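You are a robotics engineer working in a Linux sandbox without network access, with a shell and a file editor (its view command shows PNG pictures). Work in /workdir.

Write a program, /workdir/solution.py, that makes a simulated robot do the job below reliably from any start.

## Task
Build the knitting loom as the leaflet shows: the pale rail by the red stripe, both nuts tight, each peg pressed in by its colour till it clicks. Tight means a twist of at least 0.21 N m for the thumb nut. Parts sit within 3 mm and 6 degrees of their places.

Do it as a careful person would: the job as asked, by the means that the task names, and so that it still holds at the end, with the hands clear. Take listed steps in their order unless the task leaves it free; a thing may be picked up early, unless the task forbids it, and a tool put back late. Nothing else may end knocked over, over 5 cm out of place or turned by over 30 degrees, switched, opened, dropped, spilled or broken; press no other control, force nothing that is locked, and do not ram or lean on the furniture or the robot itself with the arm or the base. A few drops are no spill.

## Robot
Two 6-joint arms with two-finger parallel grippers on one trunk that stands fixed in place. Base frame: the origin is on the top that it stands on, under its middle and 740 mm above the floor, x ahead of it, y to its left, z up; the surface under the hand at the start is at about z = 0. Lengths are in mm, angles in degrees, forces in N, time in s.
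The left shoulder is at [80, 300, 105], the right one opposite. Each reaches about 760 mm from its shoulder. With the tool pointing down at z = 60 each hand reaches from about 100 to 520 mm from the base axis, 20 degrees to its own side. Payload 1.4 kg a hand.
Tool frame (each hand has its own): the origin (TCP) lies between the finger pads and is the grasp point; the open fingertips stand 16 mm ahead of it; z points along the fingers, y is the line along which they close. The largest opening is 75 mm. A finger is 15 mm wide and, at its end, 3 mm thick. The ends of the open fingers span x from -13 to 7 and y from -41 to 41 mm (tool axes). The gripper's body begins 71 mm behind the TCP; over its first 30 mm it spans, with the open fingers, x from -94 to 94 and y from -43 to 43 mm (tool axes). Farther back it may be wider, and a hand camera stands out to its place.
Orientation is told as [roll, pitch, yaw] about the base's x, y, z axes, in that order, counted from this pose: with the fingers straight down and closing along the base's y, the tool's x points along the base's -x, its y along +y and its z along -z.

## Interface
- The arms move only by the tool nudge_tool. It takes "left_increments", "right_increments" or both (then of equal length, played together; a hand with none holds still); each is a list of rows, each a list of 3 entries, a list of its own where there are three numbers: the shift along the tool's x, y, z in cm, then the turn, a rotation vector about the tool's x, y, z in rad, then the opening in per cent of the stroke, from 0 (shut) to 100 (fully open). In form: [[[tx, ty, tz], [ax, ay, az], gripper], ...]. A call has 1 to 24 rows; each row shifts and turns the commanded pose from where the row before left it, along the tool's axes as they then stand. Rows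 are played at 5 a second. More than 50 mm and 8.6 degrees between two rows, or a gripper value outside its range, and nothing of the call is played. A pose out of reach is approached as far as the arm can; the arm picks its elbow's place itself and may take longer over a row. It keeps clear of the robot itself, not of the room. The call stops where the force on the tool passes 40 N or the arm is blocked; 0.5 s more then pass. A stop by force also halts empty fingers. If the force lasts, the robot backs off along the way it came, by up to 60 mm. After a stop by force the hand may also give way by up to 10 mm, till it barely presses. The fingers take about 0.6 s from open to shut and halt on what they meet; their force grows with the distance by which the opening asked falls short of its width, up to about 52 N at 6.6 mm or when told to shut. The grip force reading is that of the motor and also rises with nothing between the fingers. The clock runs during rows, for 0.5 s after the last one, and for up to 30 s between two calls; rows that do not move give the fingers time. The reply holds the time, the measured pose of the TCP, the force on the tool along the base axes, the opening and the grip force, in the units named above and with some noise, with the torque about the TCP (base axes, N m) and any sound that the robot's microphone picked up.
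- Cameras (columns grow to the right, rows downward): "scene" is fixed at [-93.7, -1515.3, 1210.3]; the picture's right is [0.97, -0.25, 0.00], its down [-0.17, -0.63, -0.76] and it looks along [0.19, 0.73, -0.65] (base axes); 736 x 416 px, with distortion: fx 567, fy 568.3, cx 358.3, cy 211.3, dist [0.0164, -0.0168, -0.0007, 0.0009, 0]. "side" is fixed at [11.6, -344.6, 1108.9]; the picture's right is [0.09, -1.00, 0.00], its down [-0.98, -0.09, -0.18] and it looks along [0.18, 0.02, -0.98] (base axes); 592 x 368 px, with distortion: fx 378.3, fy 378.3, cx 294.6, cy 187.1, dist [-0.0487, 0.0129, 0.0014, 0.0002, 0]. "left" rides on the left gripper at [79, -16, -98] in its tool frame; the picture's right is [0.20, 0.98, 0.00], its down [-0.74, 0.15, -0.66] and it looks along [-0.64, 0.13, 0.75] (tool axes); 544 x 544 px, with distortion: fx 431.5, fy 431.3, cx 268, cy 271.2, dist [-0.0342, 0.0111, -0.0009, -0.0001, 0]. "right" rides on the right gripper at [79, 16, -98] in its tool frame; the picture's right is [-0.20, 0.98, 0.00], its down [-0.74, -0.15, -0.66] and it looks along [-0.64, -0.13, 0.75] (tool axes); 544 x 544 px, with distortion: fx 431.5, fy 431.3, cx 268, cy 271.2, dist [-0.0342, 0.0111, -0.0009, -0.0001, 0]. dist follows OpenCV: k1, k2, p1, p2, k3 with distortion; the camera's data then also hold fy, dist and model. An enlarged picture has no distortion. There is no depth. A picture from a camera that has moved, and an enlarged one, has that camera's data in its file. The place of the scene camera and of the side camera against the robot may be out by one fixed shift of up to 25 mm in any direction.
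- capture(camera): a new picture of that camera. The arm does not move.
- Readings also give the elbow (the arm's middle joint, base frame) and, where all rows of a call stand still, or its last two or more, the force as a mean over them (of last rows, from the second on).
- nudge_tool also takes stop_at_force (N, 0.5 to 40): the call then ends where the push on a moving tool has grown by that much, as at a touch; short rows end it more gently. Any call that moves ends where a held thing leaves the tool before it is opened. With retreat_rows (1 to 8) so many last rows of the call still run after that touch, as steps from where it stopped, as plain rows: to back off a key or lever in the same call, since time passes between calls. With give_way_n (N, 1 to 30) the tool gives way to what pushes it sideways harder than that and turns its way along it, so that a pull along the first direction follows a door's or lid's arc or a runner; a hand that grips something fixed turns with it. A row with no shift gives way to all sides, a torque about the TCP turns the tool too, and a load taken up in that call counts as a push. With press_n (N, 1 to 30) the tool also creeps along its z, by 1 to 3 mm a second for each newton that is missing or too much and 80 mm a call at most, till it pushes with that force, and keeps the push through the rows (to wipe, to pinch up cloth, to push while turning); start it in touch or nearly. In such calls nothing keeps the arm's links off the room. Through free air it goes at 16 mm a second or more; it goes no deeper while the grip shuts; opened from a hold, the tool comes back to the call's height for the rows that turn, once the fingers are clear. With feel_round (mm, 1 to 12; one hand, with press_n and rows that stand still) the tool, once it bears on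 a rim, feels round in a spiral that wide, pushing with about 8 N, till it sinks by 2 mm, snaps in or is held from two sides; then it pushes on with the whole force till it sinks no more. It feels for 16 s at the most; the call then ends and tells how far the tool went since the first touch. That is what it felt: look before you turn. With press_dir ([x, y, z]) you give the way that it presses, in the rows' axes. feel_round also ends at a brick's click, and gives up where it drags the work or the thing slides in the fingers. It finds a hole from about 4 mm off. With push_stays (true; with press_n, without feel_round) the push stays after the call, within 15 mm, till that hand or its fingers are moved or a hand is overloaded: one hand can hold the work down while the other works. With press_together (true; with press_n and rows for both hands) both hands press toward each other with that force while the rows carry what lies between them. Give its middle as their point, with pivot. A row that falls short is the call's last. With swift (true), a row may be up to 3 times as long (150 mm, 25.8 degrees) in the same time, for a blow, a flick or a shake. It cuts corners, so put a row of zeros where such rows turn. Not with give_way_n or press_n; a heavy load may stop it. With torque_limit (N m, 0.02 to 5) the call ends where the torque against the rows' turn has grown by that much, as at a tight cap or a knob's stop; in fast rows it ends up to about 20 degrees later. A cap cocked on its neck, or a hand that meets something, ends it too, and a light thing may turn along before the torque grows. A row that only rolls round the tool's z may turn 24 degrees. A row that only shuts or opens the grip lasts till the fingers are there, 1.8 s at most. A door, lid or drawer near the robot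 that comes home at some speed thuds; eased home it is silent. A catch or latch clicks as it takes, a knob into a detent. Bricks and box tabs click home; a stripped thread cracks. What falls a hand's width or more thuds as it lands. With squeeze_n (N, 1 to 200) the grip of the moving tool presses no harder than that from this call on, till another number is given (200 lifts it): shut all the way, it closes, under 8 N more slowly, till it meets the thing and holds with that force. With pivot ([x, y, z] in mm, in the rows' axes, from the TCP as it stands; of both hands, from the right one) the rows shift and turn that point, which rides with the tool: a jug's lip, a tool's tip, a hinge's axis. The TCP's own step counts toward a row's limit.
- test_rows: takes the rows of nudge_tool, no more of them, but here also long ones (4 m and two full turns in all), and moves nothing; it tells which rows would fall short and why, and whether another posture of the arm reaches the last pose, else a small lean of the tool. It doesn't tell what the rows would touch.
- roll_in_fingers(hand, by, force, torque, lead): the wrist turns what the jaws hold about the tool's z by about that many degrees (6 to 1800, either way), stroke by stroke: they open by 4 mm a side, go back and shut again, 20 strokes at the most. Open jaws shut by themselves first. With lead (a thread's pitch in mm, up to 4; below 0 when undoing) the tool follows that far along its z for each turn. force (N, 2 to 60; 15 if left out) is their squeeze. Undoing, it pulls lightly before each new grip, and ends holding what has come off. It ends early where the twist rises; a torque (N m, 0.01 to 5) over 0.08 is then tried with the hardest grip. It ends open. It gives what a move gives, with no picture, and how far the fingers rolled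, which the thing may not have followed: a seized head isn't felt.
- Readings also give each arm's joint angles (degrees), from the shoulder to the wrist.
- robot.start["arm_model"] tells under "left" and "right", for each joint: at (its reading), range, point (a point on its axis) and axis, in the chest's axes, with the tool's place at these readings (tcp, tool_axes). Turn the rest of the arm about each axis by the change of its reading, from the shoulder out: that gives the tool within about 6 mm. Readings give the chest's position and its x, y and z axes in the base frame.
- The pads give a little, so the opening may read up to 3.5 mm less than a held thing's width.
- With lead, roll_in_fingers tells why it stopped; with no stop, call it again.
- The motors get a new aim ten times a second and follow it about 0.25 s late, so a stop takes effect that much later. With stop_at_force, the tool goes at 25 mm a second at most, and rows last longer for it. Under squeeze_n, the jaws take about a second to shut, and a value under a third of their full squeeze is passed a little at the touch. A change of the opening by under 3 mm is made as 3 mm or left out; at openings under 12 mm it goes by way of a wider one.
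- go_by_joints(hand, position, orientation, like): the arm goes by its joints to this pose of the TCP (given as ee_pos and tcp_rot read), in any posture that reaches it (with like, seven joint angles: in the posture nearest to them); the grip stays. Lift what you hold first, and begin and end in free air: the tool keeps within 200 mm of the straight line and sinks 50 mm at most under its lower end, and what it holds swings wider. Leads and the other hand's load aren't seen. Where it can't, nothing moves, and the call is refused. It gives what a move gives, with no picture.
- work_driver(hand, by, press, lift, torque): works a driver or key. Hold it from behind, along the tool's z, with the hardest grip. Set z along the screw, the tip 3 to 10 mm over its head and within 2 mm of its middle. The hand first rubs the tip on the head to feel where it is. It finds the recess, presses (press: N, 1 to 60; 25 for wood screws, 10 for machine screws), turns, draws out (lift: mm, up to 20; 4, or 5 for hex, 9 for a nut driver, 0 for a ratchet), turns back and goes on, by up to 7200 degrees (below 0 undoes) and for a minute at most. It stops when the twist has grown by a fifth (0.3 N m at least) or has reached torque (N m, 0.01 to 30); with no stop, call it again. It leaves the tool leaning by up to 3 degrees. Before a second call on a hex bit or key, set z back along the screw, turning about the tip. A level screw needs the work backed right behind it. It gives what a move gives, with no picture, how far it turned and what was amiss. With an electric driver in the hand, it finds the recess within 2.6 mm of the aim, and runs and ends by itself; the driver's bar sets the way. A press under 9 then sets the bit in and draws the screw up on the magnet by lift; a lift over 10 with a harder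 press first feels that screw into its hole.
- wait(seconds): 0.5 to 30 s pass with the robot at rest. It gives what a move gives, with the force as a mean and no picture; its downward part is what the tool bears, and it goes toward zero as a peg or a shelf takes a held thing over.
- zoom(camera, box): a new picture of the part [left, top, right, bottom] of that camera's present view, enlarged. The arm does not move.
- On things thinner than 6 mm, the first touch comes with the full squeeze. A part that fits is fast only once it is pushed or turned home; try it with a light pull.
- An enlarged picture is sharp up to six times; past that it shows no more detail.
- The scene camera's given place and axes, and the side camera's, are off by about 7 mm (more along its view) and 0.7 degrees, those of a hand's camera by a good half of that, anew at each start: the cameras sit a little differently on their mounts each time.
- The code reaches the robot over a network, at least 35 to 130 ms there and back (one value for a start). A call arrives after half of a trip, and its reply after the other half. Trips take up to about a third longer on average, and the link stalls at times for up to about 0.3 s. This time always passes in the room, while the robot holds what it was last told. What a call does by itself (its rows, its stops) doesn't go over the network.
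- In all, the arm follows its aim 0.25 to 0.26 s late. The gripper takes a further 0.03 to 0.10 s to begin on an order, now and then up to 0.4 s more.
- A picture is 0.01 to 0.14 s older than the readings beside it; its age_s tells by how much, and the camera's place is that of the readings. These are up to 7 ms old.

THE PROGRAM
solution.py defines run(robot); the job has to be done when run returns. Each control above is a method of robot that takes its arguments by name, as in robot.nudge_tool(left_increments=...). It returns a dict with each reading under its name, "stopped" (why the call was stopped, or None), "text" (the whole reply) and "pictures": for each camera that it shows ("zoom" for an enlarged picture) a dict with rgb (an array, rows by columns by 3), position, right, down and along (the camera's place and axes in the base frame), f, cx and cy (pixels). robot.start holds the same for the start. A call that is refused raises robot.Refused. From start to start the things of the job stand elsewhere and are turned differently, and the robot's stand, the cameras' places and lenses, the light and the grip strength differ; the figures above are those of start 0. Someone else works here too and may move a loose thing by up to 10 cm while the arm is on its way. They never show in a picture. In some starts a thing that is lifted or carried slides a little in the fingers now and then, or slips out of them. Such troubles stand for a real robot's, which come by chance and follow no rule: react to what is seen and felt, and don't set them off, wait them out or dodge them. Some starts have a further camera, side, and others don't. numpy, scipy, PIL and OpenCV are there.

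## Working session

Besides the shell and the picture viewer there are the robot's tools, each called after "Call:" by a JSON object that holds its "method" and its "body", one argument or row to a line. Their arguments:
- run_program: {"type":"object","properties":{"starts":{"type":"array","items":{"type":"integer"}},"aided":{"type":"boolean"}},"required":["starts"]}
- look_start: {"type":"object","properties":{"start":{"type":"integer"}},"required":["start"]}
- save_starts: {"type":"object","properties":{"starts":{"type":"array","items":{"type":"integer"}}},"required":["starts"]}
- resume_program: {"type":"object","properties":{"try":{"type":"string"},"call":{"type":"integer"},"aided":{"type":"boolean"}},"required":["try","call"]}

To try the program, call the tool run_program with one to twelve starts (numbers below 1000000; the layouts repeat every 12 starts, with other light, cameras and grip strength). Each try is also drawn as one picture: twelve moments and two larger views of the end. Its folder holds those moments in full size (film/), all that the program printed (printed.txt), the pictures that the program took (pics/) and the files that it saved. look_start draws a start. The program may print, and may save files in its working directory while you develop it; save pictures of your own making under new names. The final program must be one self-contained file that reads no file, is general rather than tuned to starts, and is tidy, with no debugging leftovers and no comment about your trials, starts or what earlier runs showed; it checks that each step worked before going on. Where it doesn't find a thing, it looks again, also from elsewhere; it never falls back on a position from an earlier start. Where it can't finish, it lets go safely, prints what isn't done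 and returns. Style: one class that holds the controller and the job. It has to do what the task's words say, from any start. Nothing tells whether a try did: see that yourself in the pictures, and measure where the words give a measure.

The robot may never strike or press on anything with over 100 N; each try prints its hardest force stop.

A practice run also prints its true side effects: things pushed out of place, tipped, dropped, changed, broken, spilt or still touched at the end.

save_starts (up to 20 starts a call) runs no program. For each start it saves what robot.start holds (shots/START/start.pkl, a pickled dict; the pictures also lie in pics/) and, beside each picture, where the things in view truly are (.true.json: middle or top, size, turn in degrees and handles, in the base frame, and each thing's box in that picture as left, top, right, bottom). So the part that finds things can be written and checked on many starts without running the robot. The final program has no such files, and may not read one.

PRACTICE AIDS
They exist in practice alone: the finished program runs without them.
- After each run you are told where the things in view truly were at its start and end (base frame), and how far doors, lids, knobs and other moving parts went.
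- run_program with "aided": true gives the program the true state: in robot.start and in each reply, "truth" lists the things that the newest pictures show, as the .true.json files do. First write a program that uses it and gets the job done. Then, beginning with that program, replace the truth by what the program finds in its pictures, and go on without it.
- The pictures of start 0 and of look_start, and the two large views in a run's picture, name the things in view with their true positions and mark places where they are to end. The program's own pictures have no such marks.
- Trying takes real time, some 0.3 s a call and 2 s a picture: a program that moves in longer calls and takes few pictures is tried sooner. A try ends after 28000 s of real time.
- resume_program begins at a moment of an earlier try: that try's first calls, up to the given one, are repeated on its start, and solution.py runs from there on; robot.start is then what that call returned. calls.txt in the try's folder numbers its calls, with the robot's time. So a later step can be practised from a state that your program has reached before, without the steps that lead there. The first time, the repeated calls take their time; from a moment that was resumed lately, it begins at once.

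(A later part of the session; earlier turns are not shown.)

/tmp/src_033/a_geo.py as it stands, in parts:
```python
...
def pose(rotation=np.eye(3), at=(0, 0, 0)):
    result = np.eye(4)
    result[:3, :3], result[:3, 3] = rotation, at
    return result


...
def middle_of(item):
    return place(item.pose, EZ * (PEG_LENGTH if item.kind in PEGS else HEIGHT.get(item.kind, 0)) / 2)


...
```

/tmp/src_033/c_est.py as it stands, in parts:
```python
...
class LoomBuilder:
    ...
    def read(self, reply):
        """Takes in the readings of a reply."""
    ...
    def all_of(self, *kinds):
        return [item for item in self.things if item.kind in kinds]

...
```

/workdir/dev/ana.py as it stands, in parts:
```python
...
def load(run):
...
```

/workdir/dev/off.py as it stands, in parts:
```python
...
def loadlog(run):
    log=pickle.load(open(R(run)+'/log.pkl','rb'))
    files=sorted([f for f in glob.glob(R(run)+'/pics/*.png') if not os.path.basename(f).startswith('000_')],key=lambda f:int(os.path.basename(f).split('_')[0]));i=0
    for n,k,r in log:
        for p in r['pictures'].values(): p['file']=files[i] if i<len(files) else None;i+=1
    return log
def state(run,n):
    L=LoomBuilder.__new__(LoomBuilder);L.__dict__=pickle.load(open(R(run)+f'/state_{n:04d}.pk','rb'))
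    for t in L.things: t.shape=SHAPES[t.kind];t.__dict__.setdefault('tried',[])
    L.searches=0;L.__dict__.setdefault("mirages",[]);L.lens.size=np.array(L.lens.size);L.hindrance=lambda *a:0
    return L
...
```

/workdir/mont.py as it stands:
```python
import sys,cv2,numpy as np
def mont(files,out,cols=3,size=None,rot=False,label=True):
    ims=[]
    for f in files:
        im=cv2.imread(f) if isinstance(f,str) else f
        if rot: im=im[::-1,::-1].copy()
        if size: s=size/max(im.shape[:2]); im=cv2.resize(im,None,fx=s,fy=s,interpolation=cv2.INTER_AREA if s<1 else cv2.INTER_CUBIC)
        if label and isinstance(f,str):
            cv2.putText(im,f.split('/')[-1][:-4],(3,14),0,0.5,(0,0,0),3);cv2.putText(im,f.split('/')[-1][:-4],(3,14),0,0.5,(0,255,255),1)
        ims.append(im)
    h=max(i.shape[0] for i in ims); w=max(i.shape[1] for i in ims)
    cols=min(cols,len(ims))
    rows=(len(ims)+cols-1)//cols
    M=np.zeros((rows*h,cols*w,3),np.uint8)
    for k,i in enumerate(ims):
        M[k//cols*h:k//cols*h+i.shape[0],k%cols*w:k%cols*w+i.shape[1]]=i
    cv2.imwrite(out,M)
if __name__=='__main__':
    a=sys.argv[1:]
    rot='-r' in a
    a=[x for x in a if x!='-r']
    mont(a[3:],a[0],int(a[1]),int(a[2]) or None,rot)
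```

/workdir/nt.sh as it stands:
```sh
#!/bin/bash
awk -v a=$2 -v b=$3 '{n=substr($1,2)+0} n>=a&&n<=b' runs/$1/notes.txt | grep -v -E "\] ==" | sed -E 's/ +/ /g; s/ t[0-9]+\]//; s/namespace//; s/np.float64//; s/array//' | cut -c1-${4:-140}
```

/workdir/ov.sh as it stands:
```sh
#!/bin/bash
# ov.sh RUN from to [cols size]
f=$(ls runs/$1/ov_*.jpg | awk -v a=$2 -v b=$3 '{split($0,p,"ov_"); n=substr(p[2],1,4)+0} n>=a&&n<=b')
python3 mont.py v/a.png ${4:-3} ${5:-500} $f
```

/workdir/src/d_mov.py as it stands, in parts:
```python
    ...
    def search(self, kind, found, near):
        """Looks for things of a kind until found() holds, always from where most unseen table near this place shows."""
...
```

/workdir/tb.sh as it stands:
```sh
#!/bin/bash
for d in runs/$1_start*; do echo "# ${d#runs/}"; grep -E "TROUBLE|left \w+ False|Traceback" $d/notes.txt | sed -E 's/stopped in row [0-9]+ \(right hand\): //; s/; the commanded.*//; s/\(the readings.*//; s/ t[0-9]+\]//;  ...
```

Call:
{"method": "run_program", "body": {
  "starts": [186,187,188,189,190,191,192,193,194,195,196,197],
  "aided": false
}}

```text
start 186: the program ran to its end; ended at 1551 s after 1244 calls; force stops 0; side effects: none; picture: runs/033_start186/film.png
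truly, at the start (base frame, mm): knitting loom stand middle [268.0, -250.0, 41.0], turned -94.0 degrees; pale rail middle [384.0, -166.0, 11.0], turned -86.0 degrees; dark rail middle [461.0, -297.0, 11.0], turned -88.0 degrees; clamp bar middle [279.0, -21.0, 7.0], turned -169.0 degrees; clamp bar middle [131.0, -123.0, 7.0], turned 13.0 degrees; orange loom peg middle [102.0, -454.0, 7.0], turned -142.0 degrees; teal loom peg middle [386.0, -486.0, 7.0], turned 88.0 degrees; orange loom peg middle [196.0, -484.0, 7.0], turned -167.0 degrees; teal loom peg middle [288.0, -592.0, 34.0], turned 90.0 degrees; orange loom peg middle [181.0, -683.0, 7.0], turned -121.0 degrees; teal loom peg middle [160.0, -520.0, 7.0], turned 95.0 degrees; orange loom peg middle [387.0, -375.0, 7.0], turned 108.0 degrees; teal loom peg middle [355.0, -743.0, 7.0], turned -73.0 degrees; orange loom peg middle [380.0, -589.0, 7.0], turned -63.0 degrees; teal loom peg middle [83.0, -592.0, 7.0], turned -65.0 degrees; thumb nut middle [130.0, 27.0, 8.0], turned 127.0 degrees
truly, at the end (base frame, mm): knitting loom stand middle [268.0, -250.0, 41.0], turned -94.0 degrees; pale rail middle [240.0, -248.0, 45.0], turned -94.0 degrees; dark rail middle [295.0, -252.0, 45.0], turned 86.0 degrees; clamp bar middle [259.0, -380.0, 63.0], turned 86.0 degrees; clamp bar middle [275.0, -121.0, 63.0], turned -94.0 degrees; orange loom peg middle [298.0, -212.0, 72.0], turned -153.0 degrees; teal loom peg middle [300.0, -172.0, 73.0], turned -157.0 degrees; orange loom peg middle [240.0, -248.0, 73.0], turned 174.0 degrees; teal loom peg middle [290.0, -331.0, 72.0], turned 165.0 degrees; orange loom peg middle [245.0, -168.0, 73.0], turned -167.0 degrees; teal loom peg middle [295.0, -252.0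, 72.0], turned 176.0 degrees; orange loom peg middle [293.0, -291.0, 73.0], turned -116.0 degrees; teal loom peg middle [238.0, -288.0, 73.0], turned 157.0 degrees; orange loom peg middle [235.0, -328.0, 73.0], turned -172.0 degrees; teal loom peg middle [243.0, -208.0, 72.0], turned -132.0 degrees; thumb nut middle [276.0, -120.0, 77.0], turned 159.0 degrees
The loom is built.

start 187: the program ran to its end; ended at 1678 s after 1415 calls; force stops 0; side effects: none; picture: runs/033_start187/film.png
truly, at the start (base frame, mm): knitting loom stand middle [261.0, -265.0, 41.0], turned -87.0 degrees; pale rail middle [379.0, -235.0, 11.0], turned -90.0 degrees; dark rail middle [435.0, -232.0, 11.0], turned -86.0 degrees; clamp bar middle [429.0, -15.0, 7.0], turned 158.0 degrees; clamp bar middle [185.0, -42.0, 7.0], turned -75.0 degrees; orange loom peg middle [243.0, -466.0, 34.0], turned 90.0 degrees; teal loom peg middle [347.0, -523.0, 7.0], turned -46.0 degrees; orange loom peg middle [68.0, -472.0, 7.0], turned -87.0 degrees; teal loom peg middle [431.0, -510.0, 7.0], turned 172.0 degrees; orange loom peg middle [203.0, -707.0, 7.0], turned -130.0 degrees; teal loom peg middle [243.0, -550.0, 34.0], turned 90.0 degrees; orange loom peg middle [387.0, -453.0, 7.0], turned 169.0 degrees; teal loom peg middle [283.0, -726.0, 7.0], turned 93.0 degrees; orange loom peg middle [371.0, -607.0, 7.0], turned -67.0 degrees; teal loom peg middle [192.0, -558.0, 7.0], turned 83.0 degrees; thumb nut middle [270.0, 52.0, 8.0], turned -119.0 degrees
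truly, at the end (base frame, mm): knitting loom stand middle [261.0, -266.0, 41.0], turned -87.0 degrees; pale rail middle [233.0, -267.0, 45.0], turned -87.0 degrees; dark rail middle [289.0, -265.0, 45.0], turned -87.0 degrees; clamp bar middle [268.0, -396.0, 63.0], turned 93.0 degrees; clamp bar middle [254.0, -136.0, 63.0], turned -87.0 degrees; orange loom peg middle [290.0, -305.0, 72.0], turned 155.0 degrees; teal loom peg middle [285.0, -185.0, 72.0], turned -170.0 degrees; orange loom peg middle [287.0, -225.0, 73.0], turned -139.0 degrees; teal loom peg middle [231.0, -227.0, 73.0], turned -169.0 degrees; orange loom peg middle [236.0, -347.0, 72.0], turned -176.0 degrees; teal loom peg middle [292.0, -345.0, 73.0], turned 154.0 degrees; orange loom peg middle [229.0, -187.0, 73.0], turned -153.0 degrees; teal loom peg middle [235.0, -307.0, 72.0], turned -157.0 degrees; orange loom peg middle [233.0, -267.0, 72.0], turned -168.0 degrees; teal loom peg middle [289.0, -265.0, 73.0], turned -171.0 degrees; thumb nut middle [255.0, -136.0, 77.0], turned -46.0 degrees
The loom is built.

start 188: the program ran to its end; ended at 1643 s after 1244 calls; force stops 0; side effects: none; picture: runs/033_start188/film.png
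truly, at the start (base frame, mm): knitting loom stand middle [280.0, -200.0, 41.0], turned -90.0 degrees; pale rail middle [411.0, -224.0, 11.0], turned -93.0 degrees; dark rail middle [479.0, -90.0, 11.0], turned 94.0 degrees; clamp bar middle [390.0, 52.0, 7.0], turned -69.0 degrees; clamp bar middle [266.0, 15.0, 7.0], turned -123.0 degrees; orange loom peg middle [156.0, -274.0, 7.0], turned -158.0 degrees; teal loom peg middle [473.0, -434.0, 7.0], turned -103.0 degrees; orange loom peg middle [243.0, -458.0, 34.0], turned 90.0 degrees; teal loom peg middle [405.0, -533.0, 7.0], turned 13.0 degrees; orange loom peg middle [164.0, -502.0, 7.0], turned -151.0 degrees; teal loom peg middle [243.0, -500.0, 34.0], turned 90.0 degrees; orange loom peg middle [430.0, -410.0, 7.0], turned 81.0 degrees; teal loom peg middle [176.0, -675.0, 7.0], turned -115.0 degrees; orange loom peg middle [288.0, -500.0, 34.0], turned 90.0 degrees; teal loom peg middle [243.0, -542.0, 34.0], turned 90.0 degrees; thumb nut middle [163.0, 126.0, 8.0], turned 163.0 degrees
truly, at the end (base frame, mm): knitting loom stand middle [280.0, -200.0, 41.0], turned -90.0 degrees; pale rail middle [252.0, -200.0, 45.0], turned -90.0 degrees; dark rail middle [308.0, -200.0, 45.0], turned -90.0 degrees; clamp bar middle [280.0, -329.0, 63.0], turned -90.0 degrees; clamp bar middle [280.0, -71.0, 63.0], turned 90.0 degrees; orange loom peg middle [252.0, -280.0, 73.0], turned -143.0 degrees; teal loom peg middle [308.0, -280.0, 72.0], turned 180.0 degrees; orange loom peg middle [308.0, -160.0, 72.0], turned 171.0 degrees; teal loom peg middle [252.0, -161.0, 73.0], turned -141.0 degrees; orange loom peg middle [252.0, -200.0, 72.0], turned -159.0 degrees; teal loom peg middle [308.0, -120.0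, 73.0], turned -149.0 degrees; orange loom peg middle [253.0, -120.0, 73.0], turned -121.0 degrees; teal loom peg middle [252.0, -241.0, 72.0], turned -172.0 degrees; orange loom peg middle [308.0, -240.0, 72.0], turned 170.0 degrees; teal loom peg middle [308.0, -200.0, 72.0], turned -171.0 degrees; thumb nut middle [280.0, -70.0, 77.0], turned -109.0 degrees
The loom is built.

start 189: the program ran to its end; ended at 1441 s after 1054 calls; force stops 0; side effects: none; picture: runs/033_start189/film.png
truly, at the start (base frame, mm): knitting loom stand middle [267.0, -253.0, 41.0], turned -85.0 degrees; pale rail middle [381.0, -242.0, 11.0], turned -92.0 degrees; dark rail middle [444.0, -226.0, 11.0], turned -90.0 degrees; clamp bar middle [378.0, 6.0, 7.0], turned -42.0 degrees; clamp bar middle [248.0, -14.0, 7.0], turned -121.0 degrees; orange loom peg middle [150.0, -338.0, 7.0], turned 103.0 degrees; teal loom peg middle [414.0, -454.0, 7.0], turned 100.0 degrees; orange loom peg middle [243.0, -508.0, 34.0], turned 90.0 degrees; teal loom peg middle [322.0, -604.0, 7.0], turned 154.0 degrees; orange loom peg middle [123.0, -699.0, 7.0], turned -76.0 degrees; teal loom peg middle [243.0, -550.0, 34.0], turned 90.0 degrees; orange loom peg middle [363.0, -489.0, 7.0], turned 116.0 degrees; teal loom peg middle [344.0, -725.0, 7.0], turned -108.0 degrees; orange loom peg middle [350.0, -563.0, 7.0], turned 156.0 degrees; teal loom peg middle [90.0, -500.0, 7.0], turned 160.0 degrees; thumb nut middle [121.0, 47.0, 8.0], turned 126.0 degrees
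truly, at the end (base frame, mm): knitting loom stand middle [267.0, -253.0, 41.0], turned -85.0 degrees; pale rail middle [238.0, -256.0, 45.0], turned -85.0 degrees; dark rail middle [295.0, -250.0, 45.0], turned 96.0 degrees; clamp bar middle [278.0, -381.0, 63.0], turned -85.0 degrees; clamp bar middle [254.0, -123.0, 63.0], turned -85.0 degrees; orange loom peg middle [231.0, -176.0, 73.0], turned -137.0 degrees; teal loom peg middle [295.0, -250.0, 72.0], turned -157.0 degrees; orange loom peg middle [299.0, -290.0, 72.0], turned 176.0 degrees; teal loom peg middle [235.0, -216.0, 72.0], turned -151.0 degrees; orange loom peg middle [291.0, -210.0, 72.0], turned -167.0 degrees; teal loom peg middle [302.0, -330.0, 73.0], turned 155.0 degrees; orange loom peg middle [246.0, -335.0, 73.0], turned 170.0 degrees; teal loom peg middle [242.0, -295.0, 72.0], turned -170.0 degrees; orange loom peg middle [239.0, -256.0, 72.0], turned -161.0 degrees; teal loom peg middle [287.0, -170.0, 72.0], turned -158.0 degrees; thumb nut middle [255.0, -123.0, 77.0], turned 143.0 degrees
The loom is built.

start 190: the program ran to its end; ended at 939 s after 637 calls; force stops 0; side effects: none; picture: runs/033_start190/film.png
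truly, at the start (base frame, mm): knitting loom stand middle [280.0, -150.0, 41.0], turned -90.0 degrees; pale rail middle [403.0, -155.0, 11.0], turned -88.0 degrees; dark rail middle [478.0, -195.0, 11.0], turned 84.0 degrees; clamp bar middle [119.0, -127.0, 7.0], turned 99.0 degrees; clamp bar middle [352.0, 89.0, 7.0], turned -68.0 degrees; orange loom peg middle [171.0, -350.0, 7.0], turned 85.0 degrees; teal loom peg middle [323.0, -396.0, 7.0], turned 93.0 degrees; orange loom peg middle [243.0, -408.0, 34.0], turned 90.0 degrees; teal loom peg middle [364.0, -526.0, 7.0], turned 53.0 degrees; orange loom peg middle [187.0, -521.0, 7.0], turned -148.0 degrees; teal loom peg middle [243.0, -450.0, 34.0], turned 90.0 degrees; orange loom peg middle [393.0, -345.0, 7.0], turned 67.0 degrees; teal loom peg middle [352.0, -604.0, 7.0], turned -114.0 degrees; orange loom peg middle [430.0, -437.0, 7.0], turned 153.0 degrees; teal loom peg middle [243.0, -492.0, 34.0], turned 90.0 degrees; thumb nut middle [163.0, 180.0, 8.0], turned 153.0 degrees
truly, at the end (base frame, mm): knitting loom stand middle [280.0, -150.0, 41.0], turned -90.0 degrees; pale rail middle [252.0, -151.0, 45.0], turned -90.0 degrees; dark rail middle [308.0, -150.0, 45.0], turned 90.0 degrees; clamp bar middle [279.0, -20.0, 63.0], turned 90.0 degrees; clamp bar middle [279.0, -280.0, 63.0], turned -90.0 degrees; orange loom peg middle [171.0, -350.0, 7.0], turned 85.0 degrees; teal loom peg middle [323.0, -396.0, 7.0], turned 93.0 degrees; orange loom peg middle [243.0, -408.0, 34.0], turned 90.0 degrees; teal loom peg middle [364.0, -526.0, 7.0], turned 53.0 degrees; orange loom peg middle [187.0, -521.0, 7.0], turned -148.0 degrees; teal loom peg middle [243.0, -450.0, 34.0], turned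 90.0 degrees; orange loom peg middle [393.0, -345.0, 7.0], turned 67.0 degrees; teal loom peg middle [352.0, -604.0, 7.0], turned -114.0 degrees; orange loom peg middle [430.0, -437.0, 7.0], turned 153.0 degrees; teal loom peg middle [243.0, -492.0, 34.0], turned 90.0 degrees; thumb nut middle [270.0, 19.0, 12.0], turned -123.0 degrees
Not done: right thumb nut, peg 1 of the dark rail, peg 2 of the dark rail, peg 3 of the dark rail, peg 4 of the dark rail, peg 5 of the dark rail, peg 1 of the pale rail, peg 2 of the pale rail, peg 3 of the pale rail, peg 4 of the pale rail, peg 5 of the pale rail. The last trouble: the fingers can't get at a part.

start 191: the program ran to its end; ended at 1664 s after 1293 calls; force stops 0; side effects: none; picture: runs/033_start191/film.png
truly, at the start (base frame, mm): knitting loom stand middle [280.0, -150.0, 41.0], turned -90.0 degrees; pale rail middle [408.0, -187.0, 11.0], turned -88.0 degrees; dark rail middle [473.0, -135.0, 11.0], turned 93.0 degrees; clamp bar middle [169.0, 82.0, 7.0], turned -165.0 degrees; clamp bar middle [346.0, 85.0, 7.0], turned 86.0 degrees; orange loom peg middle [132.0, -185.0, 7.0], turned 85.0 degrees; teal loom peg middle [411.0, -403.0, 7.0], turned 83.0 degrees; orange loom peg middle [158.0, -372.0, 7.0], turned -4.0 degrees; teal loom peg middle [288.0, -492.0, 34.0], turned 90.0 degrees; orange loom peg middle [262.0, -596.0, 7.0], turned -85.0 degrees; teal loom peg middle [87.0, -422.0, 7.0], turned 162.0 degrees; orange loom peg middle [344.0, -336.0, 7.0], turned 138.0 degrees; teal loom peg middle [422.0, -508.0, 7.0], turned -89.0 degrees; orange loom peg middle [288.0, -450.0, 34.0], turned 90.0 degrees; teal loom peg middle [96.0, -499.0, 7.0], turned -90.0 degrees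; thumb nut middle [64.0, 140.0, 8.0], turned -83.0 degrees
truly, at the end (base frame, mm): knitting loom stand middle [280.0, -150.0, 41.0], turned -90.0 degrees; pale rail middle [251.0, -150.0, 45.0], turned -90.0 degrees; dark rail middle [307.0, -151.0, 45.0], turned 90.0 degrees; clamp bar middle [279.0, -21.0, 63.0], turned 90.0 degrees; clamp bar middle [279.0, -280.0, 63.0], turned 90.0 degrees; orange loom peg middle [252.0, -70.0, 73.0], turned -138.0 degrees; teal loom peg middle [252.0, -109.0, 73.0], turned 113.0 degrees; orange loom peg middle [251.0, -230.0, 72.0], turned -179.0 degrees; teal loom peg middle [308.0, -71.0, 72.0], turned -171.0 degrees; orange loom peg middle [252.0, -150.0, 73.0], turned -165.0 degrees; teal loom peg middle [308.0, -151.0, 72.0], turned -155.0 degrees; orange loom peg middle [307.0, -191.0, 72.0], turned -151.0 degrees; teal loom peg middle [307.0, -231.0, 72.0], turned -172.0 degrees; orange loom peg middle [308.0, -111.0, 73.0], turned -169.0 degrees; teal loom peg middle [252.0, -190.0, 73.0], turned -178.0 degrees; thumb nut middle [280.0, -20.0, 77.0], turned 47.0 degrees
The loom is built.

start 192: the program ran to its end; ended at 1471 s after 1105 calls; force stops 0; side effects: none; picture: runs/033_start192/film.png
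truly, at the start (base frame, mm): knitting loom stand middle [275.0, -252.0, 41.0], turned -93.0 degrees; pale rail middle [386.0, -237.0, 11.0], turned -91.0 degrees; dark rail middle [469.0, -269.0, 11.0], turned -85.0 degrees; clamp bar middle [167.0, -125.0, 7.0], turned -14.0 degrees; clamp bar middle [462.0, -21.0, 7.0], turned -128.0 degrees; orange loom peg middle [243.0, -466.0, 34.0], turned 90.0 degrees; teal loom peg middle [358.0, -522.0, 7.0], turned 126.0 degrees; orange loom peg middle [243.0, -508.0, 34.0], turned 90.0 degrees; teal loom peg middle [383.0, -604.0, 7.0], turned 90.0 degrees; orange loom peg middle [177.0, -615.0, 7.0], turned -78.0 degrees; teal loom peg middle [89.0, -442.0, 7.0], turned -14.0 degrees; orange loom peg middle [386.0, -459.0, 7.0], turned -137.0 degrees; teal loom peg middle [288.0, -634.0, 34.0], turned 90.0 degrees; orange loom peg middle [288.0, -550.0, 34.0], turned 90.0 degrees; teal loom peg middle [243.0, -592.0, 34.0], turned 90.0 degrees; thumb nut middle [62.0, 85.0, 8.0], turned 148.0 degrees
truly, at the end (base frame, mm): knitting loom stand middle [275.0, -252.0, 41.0], turned -93.0 degrees; pale rail middle [247.0, -250.0, 45.0], turned -93.0 degrees; dark rail middle [302.0, -253.0, 45.0], turned 87.0 degrees; clamp bar middle [281.0, -123.0, 63.0], turned -93.0 degrees; clamp bar middle [267.0, -382.0, 63.0], turned -93.0 degrees; orange loom peg middle [304.0, -213.0, 72.0], turned 168.0 degrees; teal loom peg middle [298.0, -333.0, 73.0], turned 158.0 degrees; orange loom peg middle [300.0, -293.0, 72.0], turned 168.0 degrees; teal loom peg middle [249.0, -210.0, 72.0], turned -116.0 degrees; orange loom peg middle [251.0, -170.0, 73.0], turned -126.0 degrees; teal loom peg middle [245.0, -290.0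, 73.0], turned 174.0 degrees; orange loom peg middle [247.0, -250.0, 73.0], turned -151.0 degrees; teal loom peg middle [302.0, -253.0, 73.0], turned -172.0 degrees; orange loom peg middle [243.0, -330.0, 72.0], turned 171.0 degrees; teal loom peg middle [306.0, -173.0, 72.0], turned -154.0 degrees; thumb nut middle [268.0, -382.0, 77.0], turned 110.0 degrees
The loom is built.

start 193: the program ran to its end; ended at 1405 s after 1144 calls; force stops 0; side effects: none; picture: runs/033_start193/film.png
truly, at the start (base frame, mm): knitting loom stand middle [243.0, -218.0, 41.0], turned -102.0 degrees; pale rail middle [412.0, -198.0, 11.0], turned -89.0 degrees; dark rail middle [466.0, -298.0, 11.0], turned 88.0 degrees; clamp bar middle [85.0, -39.0, 7.0], turned -2.0 degrees; clamp bar middle [261.0, 16.0, 7.0], turned 84.0 degrees; orange loom peg middle [324.0, -420.0, 7.0], turned -180.0 degrees; teal loom peg middle [386.0, -513.0, 7.0], turned 4.0 degrees; orange loom peg middle [243.0, -508.0, 34.0], turned 90.0 degrees; teal loom peg middle [433.0, -566.0, 7.0], turned -81.0 degrees; orange loom peg middle [112.0, -631.0, 7.0], turned -77.0 degrees; teal loom peg middle [243.0, -550.0, 34.0], turned 90.0 degrees; orange loom peg middle [327.0, -476.0, 7.0], turned 84.0 degrees; teal loom peg middle [366.0, -576.0, 7.0], turned -65.0 degrees; orange loom peg middle [288.0, -550.0, 34.0], turned 90.0 degrees; teal loom peg middle [243.0, -592.0, 34.0], turned 90.0 degrees; thumb nut middle [249.0, 236.0, 8.0], turned 77.0 degrees
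truly, at the end (base frame, mm): knitting loom stand middle [242.0, -218.0, 41.0], turned -102.0 degrees; pale rail middle [214.0, -213.0, 45.0], turned -102.0 degrees; dark rail middle [270.0, -224.0, 45.0], turned 78.0 degrees; clamp bar middle [215.0, -344.0, 63.0], turned -102.0 degrees; clamp bar middle [269.0, -91.0, 63.0], turned 78.0 degrees; orange loom peg middle [198.0, -291.0, 73.0], turned 179.0 degrees; teal loom peg middle [287.0, -146.0, 73.0], turned -162.0 degrees; orange loom peg middle [262.0, -263.0, 73.0], turned 158.0 degrees; teal loom peg middle [223.0, -173.0, 73.0], turned -130.0 degrees; orange loom peg middle [214.0, -213.0, 73.0], turned -145.0 degrees; teal loom peg middle [253.0, -303.0, 72.0], turned 177.0 degrees; orange loom peg middle [231.0, -134.0, 73.0], turned -108.0 degrees; teal loom peg middle [206.0, -252.0, 73.0], turned -165.0 degrees; orange loom peg middle [278.0, -185.0, 73.0], turned 179.0 degrees; teal loom peg middle [270.0, -224.0, 73.0], turned -163.0 degrees; thumb nut middle [215.0, -345.0, 77.0], turned 113.0 degrees
The loom is built.

start 194: the program ran to its end; ended at 1435 s after 1049 calls; force stops 0; side effects: none; picture: runs/033_start194/film.png
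truly, at the start (base frame, mm): knitting loom stand middle [280.0, -250.0, 41.0], turned -90.0 degrees; pale rail middle [380.0, -236.0, 11.0], turned -94.0 degrees; dark rail middle [441.0, -377.0, 11.0], turned -89.0 degrees; clamp bar middle [349.0, 47.0, 7.0], turned -11.0 degrees; clamp bar middle [141.0, -136.0, 7.0], turned -122.0 degrees; orange loom peg middle [146.0, -444.0, 7.0], turned 9.0 degrees; teal loom peg middle [288.0, -508.0, 34.0], turned 90.0 degrees; orange loom peg middle [243.0, -508.0, 34.0], turned 90.0 degrees; teal loom peg middle [288.0, -592.0, 34.0], turned 90.0 degrees; orange loom peg middle [131.0, -643.0, 7.0], turned -46.0 degrees; teal loom peg middle [95.0, -503.0, 7.0], turned -103.0 degrees; orange loom peg middle [338.0, -479.0, 7.0], turned -139.0 degrees; teal loom peg middle [288.0, -634.0, 34.0], turned 90.0 degrees; orange loom peg middle [288.0, -550.0, 34.0], turned 90.0 degrees; teal loom peg middle [186.0, -547.0, 7.0], turned 85.0 degrees; thumb nut middle [285.0, 22.0, 8.0], turned -54.0 degrees
truly, at the end (base frame, mm): knitting loom stand middle [280.0, -250.0, 41.0], turned -90.0 degrees; pale rail middle [252.0, -250.0, 45.0], turned -90.0 degrees; dark rail middle [307.0, -251.0, 45.0], turned 90.0 degrees; clamp bar middle [279.0, -379.0, 63.0], turned -90.0 degrees; clamp bar middle [280.0, -121.0, 63.0], turned 90.0 degrees; orange loom peg middle [252.0, -330.0, 72.0], turned 180.0 degrees; teal loom peg middle [308.0, -331.0, 73.0], turned 152.0 degrees; orange loom peg middle [307.0, -211.0, 72.0], turned -168.0 degrees; teal loom peg middle [307.0, -171.0, 73.0], turned -169.0 degrees; orange loom peg middle [252.0, -170.0, 73.0], turned -159.0 degrees; teal loom peg middle [251.0, -210.0,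 72.0], turned -158.0 degrees; orange loom peg middle [252.0, -250.0, 72.0], turned -139.0 degrees; teal loom peg middle [307.0, -251.0, 72.0], turned -169.0 degrees; orange loom peg middle [308.0, -291.0, 73.0], turned 170.0 degrees; teal loom peg middle [252.0, -290.0, 73.0], turned -162.0 degrees; thumb nut middle [280.0, -120.0, 77.0], turned 20.0 degrees
The loom is built.

start 195: the program ran to its end; ended at 1550 s after 1180 calls; force stops 0; side effects: none; picture: runs/033_start195/film.png
truly, at the start (base frame, mm): knitting loom stand middle [265.0, -253.0, 41.0], turned -89.0 degrees; pale rail middle [379.0, -322.0, 11.0], turned -92.0 degrees; dark rail middle [468.0, -142.0, 11.0], turned -95.0 degrees; clamp bar middle [401.0, -12.0, 7.0], turned 176.0 degrees; clamp bar middle [140.0, -76.0, 7.0], turned 57.0 degrees; orange loom peg middle [165.0, -389.0, 7.0], turned 78.0 degrees; teal loom peg middle [288.0, -508.0, 34.0], turned 90.0 degrees; orange loom peg middle [70.0, -432.0, 7.0], turned -34.0 degrees; teal loom peg middle [385.0, -538.0, 7.0], turned 30.0 degrees; orange loom peg middle [133.0, -735.0, 7.0], turned -95.0 degrees; teal loom peg middle [152.0, -530.0, 7.0], turned 131.0 degrees; orange loom peg middle [288.0, -466.0, 34.0], turned 90.0 degrees; teal loom peg middle [431.0, -602.0, 7.0], turned 127.0 degrees; orange loom peg middle [288.0, -550.0, 34.0], turned 90.0 degrees; teal loom peg middle [243.0, -592.0, 34.0], turned 90.0 degrees; thumb nut middle [244.0, 74.0, 8.0], turned 126.0 degrees
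truly, at the end (base frame, mm): knitting loom stand middle [266.0, -252.0, 41.0], turned -89.0 degrees; pale rail middle [237.0, -253.0, 45.0], turned 91.0 degrees; dark rail middle [293.0, -253.0, 45.0], turned 91.0 degrees; clamp bar middle [267.0, -382.0, 63.0], turned 91.0 degrees; clamp bar middle [263.0, -123.0, 63.0], turned -89.0 degrees; orange loom peg middle [236.0, -173.0, 73.0], turned -152.0 degrees; teal loom peg middle [292.0, -173.0, 72.0], turned 171.0 degrees; orange loom peg middle [239.0, -333.0, 72.0], turned -160.0 degrees; teal loom peg middle [237.0, -213.0, 73.0], turned -147.0 degrees; orange loom peg middle [237.0, -253.0, 72.0], turned -159.0 degrees; teal loom peg middle [294.0, -333.0, 73.0], turned 178.0 degrees; orange loom peg middle [293.0, -213.0, 73.0], turned 173.0 degrees; teal loom peg middle [238.0, -293.0, 72.0], turned 177.0 degrees; orange loom peg middle [294.0, -293.0, 72.0], turned 153.0 degrees; teal loom peg middle [293.0, -253.0, 73.0], turned -170.0 degrees; thumb nut middle [267.0, -382.0, 77.0], turned 119.0 degrees
The loom is built.

start 196: the program ran to its end; ended at 1545 s after 1335 calls; force stops 0; side effects: none; picture: runs/033_start196/film.png
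truly, at the start (base frame, mm): knitting loom stand middle [280.0, -235.0, 41.0], turned -91.0 degrees; pale rail middle [390.0, -250.0, 11.0], turned -90.0 degrees; dark rail middle [446.0, -237.0, 11.0], turned -93.0 degrees; clamp bar middle [283.0, 21.0, 7.0], turned -72.0 degrees; clamp bar middle [111.0, -102.0, 7.0], turned 21.0 degrees; orange loom peg middle [131.0, -389.0, 7.0], turned 178.0 degrees; teal loom peg middle [420.0, -463.0, 7.0], turned -57.0 degrees; orange loom peg middle [149.0, -479.0, 7.0], turned 164.0 degrees; teal loom peg middle [282.0, -577.0, 34.0], turned 89.0 degrees; orange loom peg middle [130.0, -711.0, 7.0], turned 164.0 degrees; teal loom peg middle [238.0, -534.0, 34.0], turned 89.0 degrees; orange loom peg middle [337.0, -437.0, 7.0], turned -89.0 degrees; teal loom peg middle [339.0, -696.0, 7.0], turned -159.0 degrees; orange loom peg middle [283.0, -535.0, 34.0], turned 89.0 degrees; teal loom peg middle [155.0, -609.0, 7.0], turned 83.0 degrees; thumb nut middle [149.0, 85.0, 8.0], turned -37.0 degrees
truly, at the end (base frame, mm): knitting loom stand middle [280.0, -235.0, 41.0], turned -91.0 degrees; pale rail middle [251.0, -234.0, 45.0], turned -91.0 degrees; dark rail middle [307.0, -236.0, 45.0], turned -91.0 degrees; clamp bar middle [283.0, -106.0, 63.0], turned -91.0 degrees; clamp bar middle [277.0, -366.0, 63.0], turned -91.0 degrees; orange loom peg middle [253.0, -154.0, 72.0], turned -142.0 degrees; teal loom peg middle [251.0, -274.0, 73.0], turned -177.0 degrees; orange loom peg middle [250.0, -314.0, 72.0], turned -161.0 degrees; teal loom peg middle [307.0, -236.0, 73.0], turned 168.0 degrees; orange loom peg middle [252.0, -234.0, 73.0], turned 177.0 degrees; teal loom peg middle [306.0, -316.0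, 72.0], turned 149.0 degrees; orange loom peg middle [308.0, -196.0, 72.0], turned -35.0 degrees; teal loom peg middle [252.0, -194.0, 73.0], turned -178.0 degrees; orange loom peg middle [307.0, -276.0, 73.0], turned 168.0 degrees; teal loom peg middle [309.0, -156.0, 73.0], turned -146.0 degrees; thumb nut middle [283.0, -105.0, 77.0], turned -3.0 degrees
The loom is built.

start 197: the program ran to its end; ended at 1555 s after 1203 calls; force stops 1, the hardest at 40 N; side effects: none; picture: runs/033_start197/film.png
truly, at the start (base frame, mm): knitting loom stand middle [271.0, -258.0, 41.0], turned -90.0 degrees; pale rail middle [381.0, -245.0, 11.0], turned -93.0 degrees; dark rail middle [453.0, -258.0, 11.0], turned 99.0 degrees; clamp bar middle [476.0, -2.0, 7.0], turned -67.0 degrees; clamp bar middle [216.0, -27.0, 7.0], turned -102.0 degrees; orange loom peg middle [243.0, -466.0, 34.0], turned 90.0 degrees; teal loom peg middle [345.0, -521.0, 7.0], turned 53.0 degrees; orange loom peg middle [80.0, -502.0, 7.0], turned -90.0 degrees; teal loom peg middle [288.0, -592.0, 34.0], turned 90.0 degrees; orange loom peg middle [169.0, -702.0, 7.0], turned 161.0 degrees; teal loom peg middle [143.0, -524.0, 7.0], turned 69.0 degrees; orange loom peg middle [402.0, -437.0, 7.0], turned 171.0 degrees; teal loom peg middle [301.0, -696.0, 7.0], turned 173.0 degrees; orange loom peg middle [288.0, -550.0, 34.0], turned 90.0 degrees; teal loom peg middle [163.0, -577.0, 7.0], turned 142.0 degrees; thumb nut middle [306.0, 103.0, 8.0], turned 128.0 degrees
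truly, at the end (base frame, mm): knitting loom stand middle [271.0, -258.0, 41.0], turned -90.0 degrees; pale rail middle [243.0, -257.0, 45.0], turned -90.0 degrees; dark rail middle [298.0, -257.0, 45.0], turned -90.0 degrees; clamp bar middle [271.0, -387.0, 63.0], turned -90.0 degrees; clamp bar middle [270.0, -127.0, 63.0], turned -90.0 degrees; orange loom peg middle [298.0, -217.0, 72.0], turned 171.0 degrees; teal loom peg middle [243.0, -297.0, 73.0], turned 163.0 degrees; orange loom peg middle [243.0, -177.0, 73.0], turned 149.0 degrees; teal loom peg middle [298.0, -177.0, 72.0], turned -169.0 degrees; orange loom peg middle [243.0, -257.0, 72.0], turned -164.0 degrees; teal loom peg middle [299.0, -337.0, 72.0], turned 180.0 degrees; orange loom peg middle [243.0, -337.0, 73.0], turned 171.0 degrees; teal loom peg middle [243.0, -217.0, 72.0], turned 142.0 degrees; orange loom peg middle [299.0, -297.0, 73.0], turned 172.0 degrees; teal loom peg middle [298.0, -257.0, 72.0], turned -165.0 degrees; thumb nut middle [271.0, -388.0, 77.0], turned 178.0 degrees
The loom is built.
```

```bash
cd /workdir; ./tb.sh 033 | cut -c1-400; grep -h -E "leant|out of reach" runs/033*/notes.txt | cut -c1-160; grep -n "STEP right thumb" runs/033_start190/notes.txt; awk '/STEP right thumb/{f=1} f' runs/033_start190/notes.txt | grep -v -E "\] ==" | sed -E 's/ +/ /g; s/namespace//' | cut -c1-190 | head -50
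```

```text
# 033_start186
64 a pale part has moved x1; 522 the held thing left the tool x1
# 033_start187
# 033_start188
# 033_start189
# 033_start190
350 the left thumb nut has come off its stud x1; 534 the fingers can't get at a part x12
# 033_start191
801 a teal part has moved x1
# 033_start192
925 the held part doesn't show in the fingers x1; 932 the peg 4 of the pale rail has slid in the fingers x1
# 033_start193
# 033_start194
# 033_start195
1017 the held thing left the tool x1
# 033_start196
79 the held thing left the tool x1
# 033_start197
69 the held thing left the tool x1; 283 the left thumb nut has slid in the fingers x1; 1094 the force on the tool passed its limit at 40 N x1; 1103 a orange part has moved x1
109:[528 t776] STEP right thumb nut
[528 t776] STEP right thumb nut
[534 t788] TROUBLE the fingers can't get at a part
[543 t801] TROUBLE the fingers can't get at a part
[552 t814] TROUBLE the fingers can't get at a part
[561 t827] TROUBLE the fingers can't get at a part
[570 t840] TROUBLE the fingers can't get at a part
[579 t853] TROUBLE the fingers can't get at a part
[588 t866] TROUBLE the fingers can't get at a part
[597 t878] TROUBLE the fingers can't get at a part
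[606 t892] TROUBLE the fingers can't get at a part
[615 t905] TROUBLE the fingers can't get at a part
[624 t917] TROUBLE the fingers can't get at a part
[633 t930] TROUBLE the fingers can't get at a part
[637 t939] cpu 239.49
```

View /workdir/runs/033_start190/film.png

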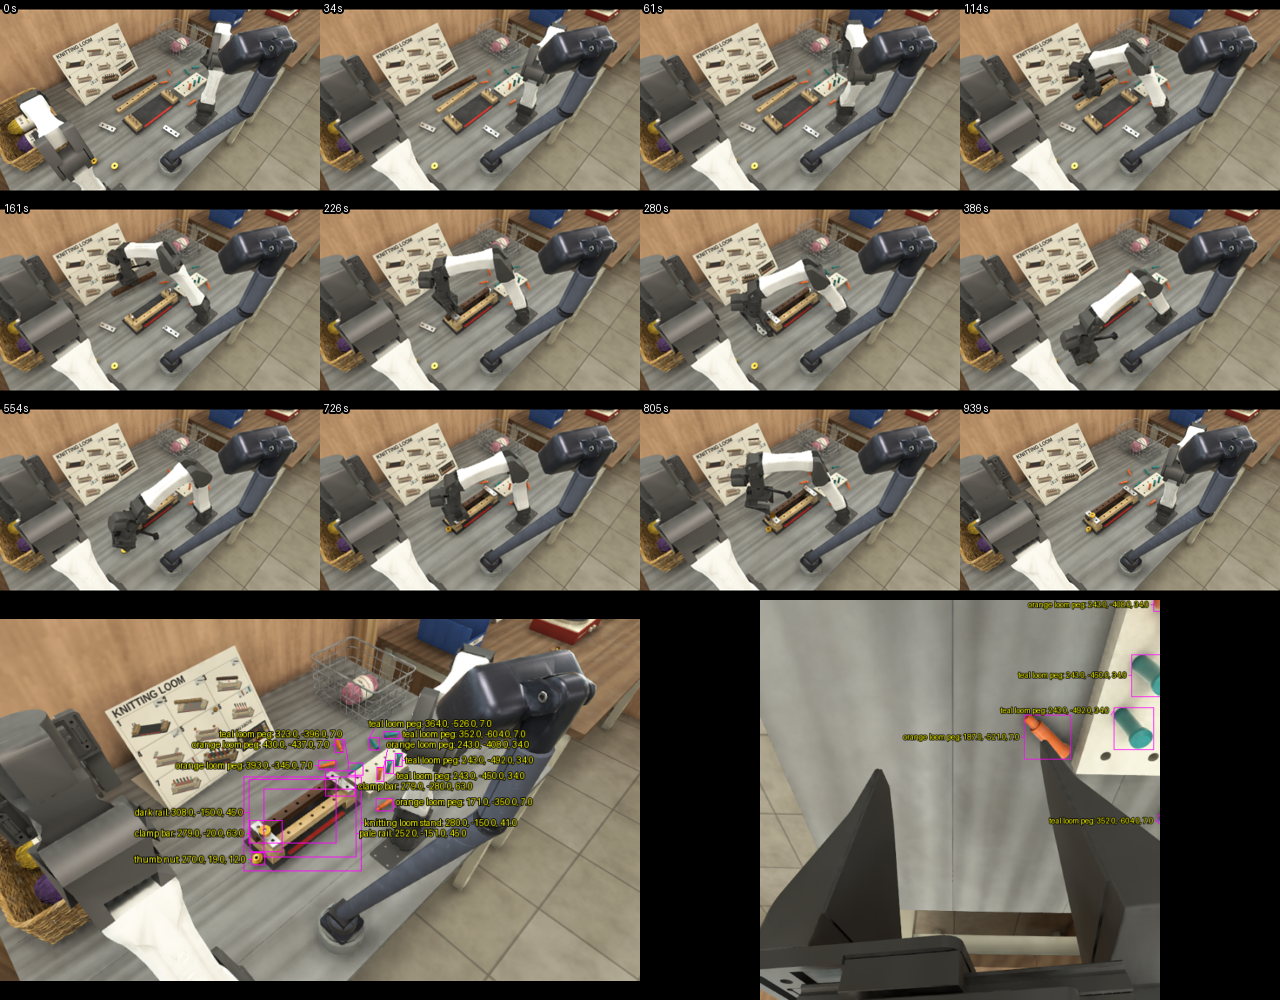

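```bash
cd /workdir && ./nt.sh 033_start190 270 400 170 | grep -v surprise; ./ov.sh 033_start190 335 362 4 440; ls runs/033_start190/ov_03[3-6]* | sed 's/.*ov_//' | tr '\n' ' '
```

```text
[278 at grip [-0.8 -0.92 -1.19 -0.19 -0.06 -0.03] [-1.8, -9.1, -0.6]
[281 held 28.7 [-1.11 -0.26 9.25] [-0.27 -0.01 -0.96]
[286 place risk 0.75
[286 put down [132.25 110.21 20.79]
[303 pick nut [133.22 112.85 7.5 ] 0.02 (spot=([ 0., 0., 12.]), width=29.5, opening=43.5, heading=60, lean=0, skew=0, cant=0, direct=True, cost=0.0)
[315 at grip [-0.31 0.03 -0.94 -0.28 -0.02 -0.07] [-0.6, -1.2, 2.0]
[318 held 28.7 [-0.89 -0.32 7.76] [ 0. -0. -1.]
[320 attempt 0 [0. 0.]
[330 in nut [ 0.45 0.26 11.08 -0.18 0. ] 6.6
[330 attempt 1 [0. 0.]
[338 in nut [-0.02 -0.05 10.79 0.06 0.12] -0.1
[339 in nut [-0.93 -0.18 9.16 0.16 0.21] 0.8
[343 nut False [-130. 0. 81.65] [ 0.08 -2.39 0.64 -0.63 -0.12 -1.13]
[350 TROUBLE the left thumb nut has come off its stud
[361 pick nut [240.57 230.67 7.49] 4.94 (spot=([ 0., 0., 12.]), width=29.5, opening=43.5, heading=60, lean=28, skew=0, cant=0, direct=False, cost=0.9333333333333333)
[377 at grip [ 0.14 -0.29 0.8 0.01 0.04 -0.02] [-3.7, -7.5, -0.7]
[380 held 28.4 [ 1.04 -0.31 11.61] [-0.47 -0. -0.88]
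[387 place risk 1.35
[387 put down [187.42 95.71 22.88]
0333_074.jpg 0334_075.jpg 0343_076.jpg 0365_077.jpg 0366_078.jpg 
```

View /workdir/v/a.png

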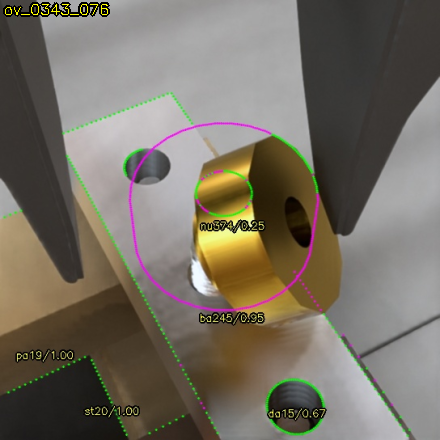

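```bash
cd /workdir && cat > dev/st3.py <<'E'
import re,glob,sys,pickle,numpy as np
np.set_printoptions(precision=1,suppress=True,linewidth=200)
rows=[]
for d in sorted(g for r in sys.argv[1:] for g in glob.glob(f'/workdir/runs/{r}_start*')):
    cur=None;log=pickle.load(open(d+'/log.pkl','rb'))
    for l in open(d+'/notes.txt'):
        m=re.search(r'held \S+ \[(.*?)\]',l)
        if m and 'nudge' not in l: held=float(m[1].split()[2])
        m=re.search(r'\] in nut \[(.*)\] (\S+)',l)
        if m: n=int(l[1:].split()[0]);cur=[int(d[-3:]),held,float(m[1].split()[2]),float(m[2]),log[n][2]['right_ee_pos'][2]-log[n-1][2]['right_ee_pos'][2],log[n][2]['right_force'][2]-log[n-1][2]['right_force'][2]+float(m[2]),log[n][2]['right_joint angles'][6]-log[n-1][2]['right_joint angles'][6]]
        m=re.search(r'\] nut (\w+) \[(.*?)\]',l)
        if m and cur:
            cur.append(float(m[2].split()[2])-70)
            if len(cur)==10: rows.append(cur);cur=None
        if 'TROUBLE' in l and cur and len(cur)>7: rows.append(cur+[np.nan]*(10-len(cur)));cur=None
rows=np.array(rows);rows=rows[np.argsort(-rows[:,4])];print('start held in push dz push2 turned z1 z2 z3');print(rows[:14]);print(len(rows));print(np.nanpercentile(rows,[0,10,50,90,100],axis=0))
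E
python3 dev/st3.py 027 028 031 033
```

```text
start held in push dz push2 turned z1 z2 z3
[[190.    7.8   9.2   0.8   6.9   6.9 172.3  11.7   nan   nan]
 [144.    6.8   7.    2.3   5.4  -1.5  70.3   7.6   6.8   5.9]
 [168.    9.3   6.4   1.4   5.2   4.4 120.1   7.4   6.5   5.8]
 [144.    9.3   7.6   0.2   4.7   0.  120.4   7.7   6.9   6.2]
 [170.    8.3   7.2   4.1   4.5  -2.3 123.8   7.4   6.7   5.9]
 [192.    8.8   8.1   1.6   4.4  -0.5 119.4   7.5   6.7   6.1]
 [146.    9.1   6.8   5.4   3.9   5.4 112.9   7.7   6.8   6.2]
 [178.    9.9   7.2   2.3   3.6   1.  168.2   7.3   6.7   5.8]
 [174.    9.9   7.2   3.4   3.6   0.4 181.    7.1   6.4   5.6]
 [154.    9.6   7.3   1.9   3.5   2.3 177.2   7.1   6.3   5.5]
 [177.    9.    6.6   1.    3.5   5.2 128.6   7.2   6.5   5.7]
 [177.    8.7   6.6   5.9   3.4   0.4 157.4   6.7   6.    5.2]
 [154.    9.9   7.3   1.6   3.3   0.4 174.1   7.    6.2   5.5]
 [170.    8.8   7.1   2.2   3.3   1.4 165.7   7.4   6.6   5.8]]
68
[[144.    6.8   6.4  -2.   -6.9  -3.9  65.7   6.7   6.    5.2]
 [147.    8.1   6.7  -0.4  -5.5  -2.  108.7   6.9   6.1   5.3]
 [173.5   9.4   7.2   1.4  -0.3   1.8 164.8   7.2   6.4   5.7]
 [194.   10.7   8.1   6.1   3.7   5.8 181.3   7.6   6.7   6. ]
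 [197.   11.5   9.2   9.4   6.9  11.6 215.7  11.7   6.9   6.2]]
```

```bash
cd /workdir && ./nt.sh 033_start197 1070 1106 200 | grep -v surprise;  ./nt.sh 033_start192 905 945 160
```

```text
[1070 press 2.59 [ 0.31 -0.23 5.06 0.03 0.07] [-0.52 -0.35 0.07] 10.9
[1071 press 1.09 [ 0.44 -0.28 4.36 0.03 0.07] [-0.75 -0.23 0.1 ] 13.7
[1072 press -0.41 [ 0.37 -0.17 2.26 -0.06 0.08] [-1.08 -0.08 0.15] 12.1
[1073 !! nudge_tool ['heard: snap']
[1073 press -1.91 [ 0.38 -0.19 0.56 -0.06 0.08] [-1.3 -0.01 0.18] 12.2
[1077 left teal True True [-0.12 -0.01 1.31 -0.65 -0.08 0. ]
[1077 STEP peg 5 of the pale rail
[1078 pick orange [ 75.99 -495.79 6.87] 5.0 (spot=([ 0., 0., 51.]), width=16, opening=30, heading=180, lean=0, skew=0, cant=0, direct=False, cost=0.0)
[1093 at grip [ 0.22 -0.57 -0.5 -0.03 0. 0.15] [-1.0, 0.5, 3.5]
[1094 !! nudge_tool ['stopped in row 2 (right hand): the force on the tool passed its limit at 40 N (the readings are from after the stop); the commanded pose is now the measured one']
[1094 TROUBLE stopped in row 2 (right hand): the force on the tool passed its limit at 40 N (the readings are from after the stop); the commanded pose is now the measured one
[1098 pick orange [ 75.98 -495.79 6.87] 5.0 (spot=([ 0., 0., 34.]), width=12.5, opening=26.5, heading=180, lean=0, skew=0, cant=0, direct=False, cost=0.0)
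[1103 TROUBLE a orange part has moved
[907 swivel [40. 0. 0.] [-0.11 -0.12 10.64] [-1. 0.04 -0.06]
[910 sw [-0.36 -0.73 -0.36 -0.23 -0.09 0.37] 15.1 [4.8, -0.4, 0.6]
[911 sw [ 0.53 0.33 -0.66 -0.13 -0.06 0.37] 15.1 [0.6, -1.7, -3.8]
[912 sw [ 1.68 0.14 -0.94 -0.18 -0.53 0.07] 15.1 [5.0, -0.3, 0.6]
[913 sw [ 3.3 -0.21 -1.4 -0.08 -0.71 0.07] 15.1 [5.1, 0.6, 0.5]
[914 sw [ 3.05 -0.31 -0.78 -0.14 -1.22 -0.02] 15.1 [5.2, -0.6, 0.5]
[915 sw [ 0.54 -0.24 -0.25 -0.28 -0.29 -0.12] 15.1 [-3.4, 0.8, -1.2]
[917 swivelled 14.6 [-0.37 -0.23 10.99] [-0.13 0.03 -0.99]
[919 attempt 0 [0. 0.]
[925 TROUBLE the held part doesn't show in the fingers
[929 attempt 0 [0. 0.]
[932 TROUBLE the peg 4 of the pale rail has slid in the fingers
```

```bash
cd /workdir && cat > /tmp/q.py <<'E'
exec(open('/workdir/dev/off.py').read())
L=state('033_start190',528)
print(L.all_of('stand')[0].pose[:3,3])
for n in L.all_of('nut'): print(middle_of(n),n.pose[:3,2],n.seen,n.missed,n.parent.kind)
log=loadlog('033_start197')
for n in range(1088,1098):
    k,a,r=log[n-1]
    if k=='nudge_tool': print(n,r['right_ee_pos'],r['right_force'],r['right_width'],r['right_gripper_force'])
E
python3 /tmp/q.py; python3 mont.py v/a.png 4 440 $(ls runs/033_start190/ov_04* | head -12 | tail -8) $(ls runs/033_start197/ov_10[89]* runs/033_start197/ov_110[0-4]* | tail -4)
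```

```text
[ 271.59 -154.58   -0.28]
[273.02 -24.6   77.55] [ 0.   -0.01  1.  ] True 0 stand
[255.35  15.21  14.75] [0.99 0.15 0.  ] None 10 table
1088 [67.3, -480.8, 41.8] [0.3, -2.2, -0.2] 30.2 0.2
1089 [66.9, -479.4, 41.2] [1.0, -0.7, -1.6] 30.2 0.0
1091 [65.9, -478.3, 34.9] [0.9, -0.1, 1.9] 30.2 0.2
1092 [66.4, -479.5, 23.1] [0.2, 0.5, 3.2] 30.2 0.0
1093 [66.4, -480.9, 18.4] [-1.0, 0.5, 3.5] 30.2 0.0
1094 [67.4, -481.0, 18.4] [-0.8, -1.6, 1.0] 14.8 53.7
1095 [66.7, -481.1, 18.2] [-2.6, -2.2, 7.5] 14.8 53.1
1096 [62.1, -481.0, 19.0] [-3.2, -3.1, 6.9] 26.4 0.1
1097 [66.1, -482.9, 47.8] [-0.8, 0.0, -2.3] 26.7 0.1
```

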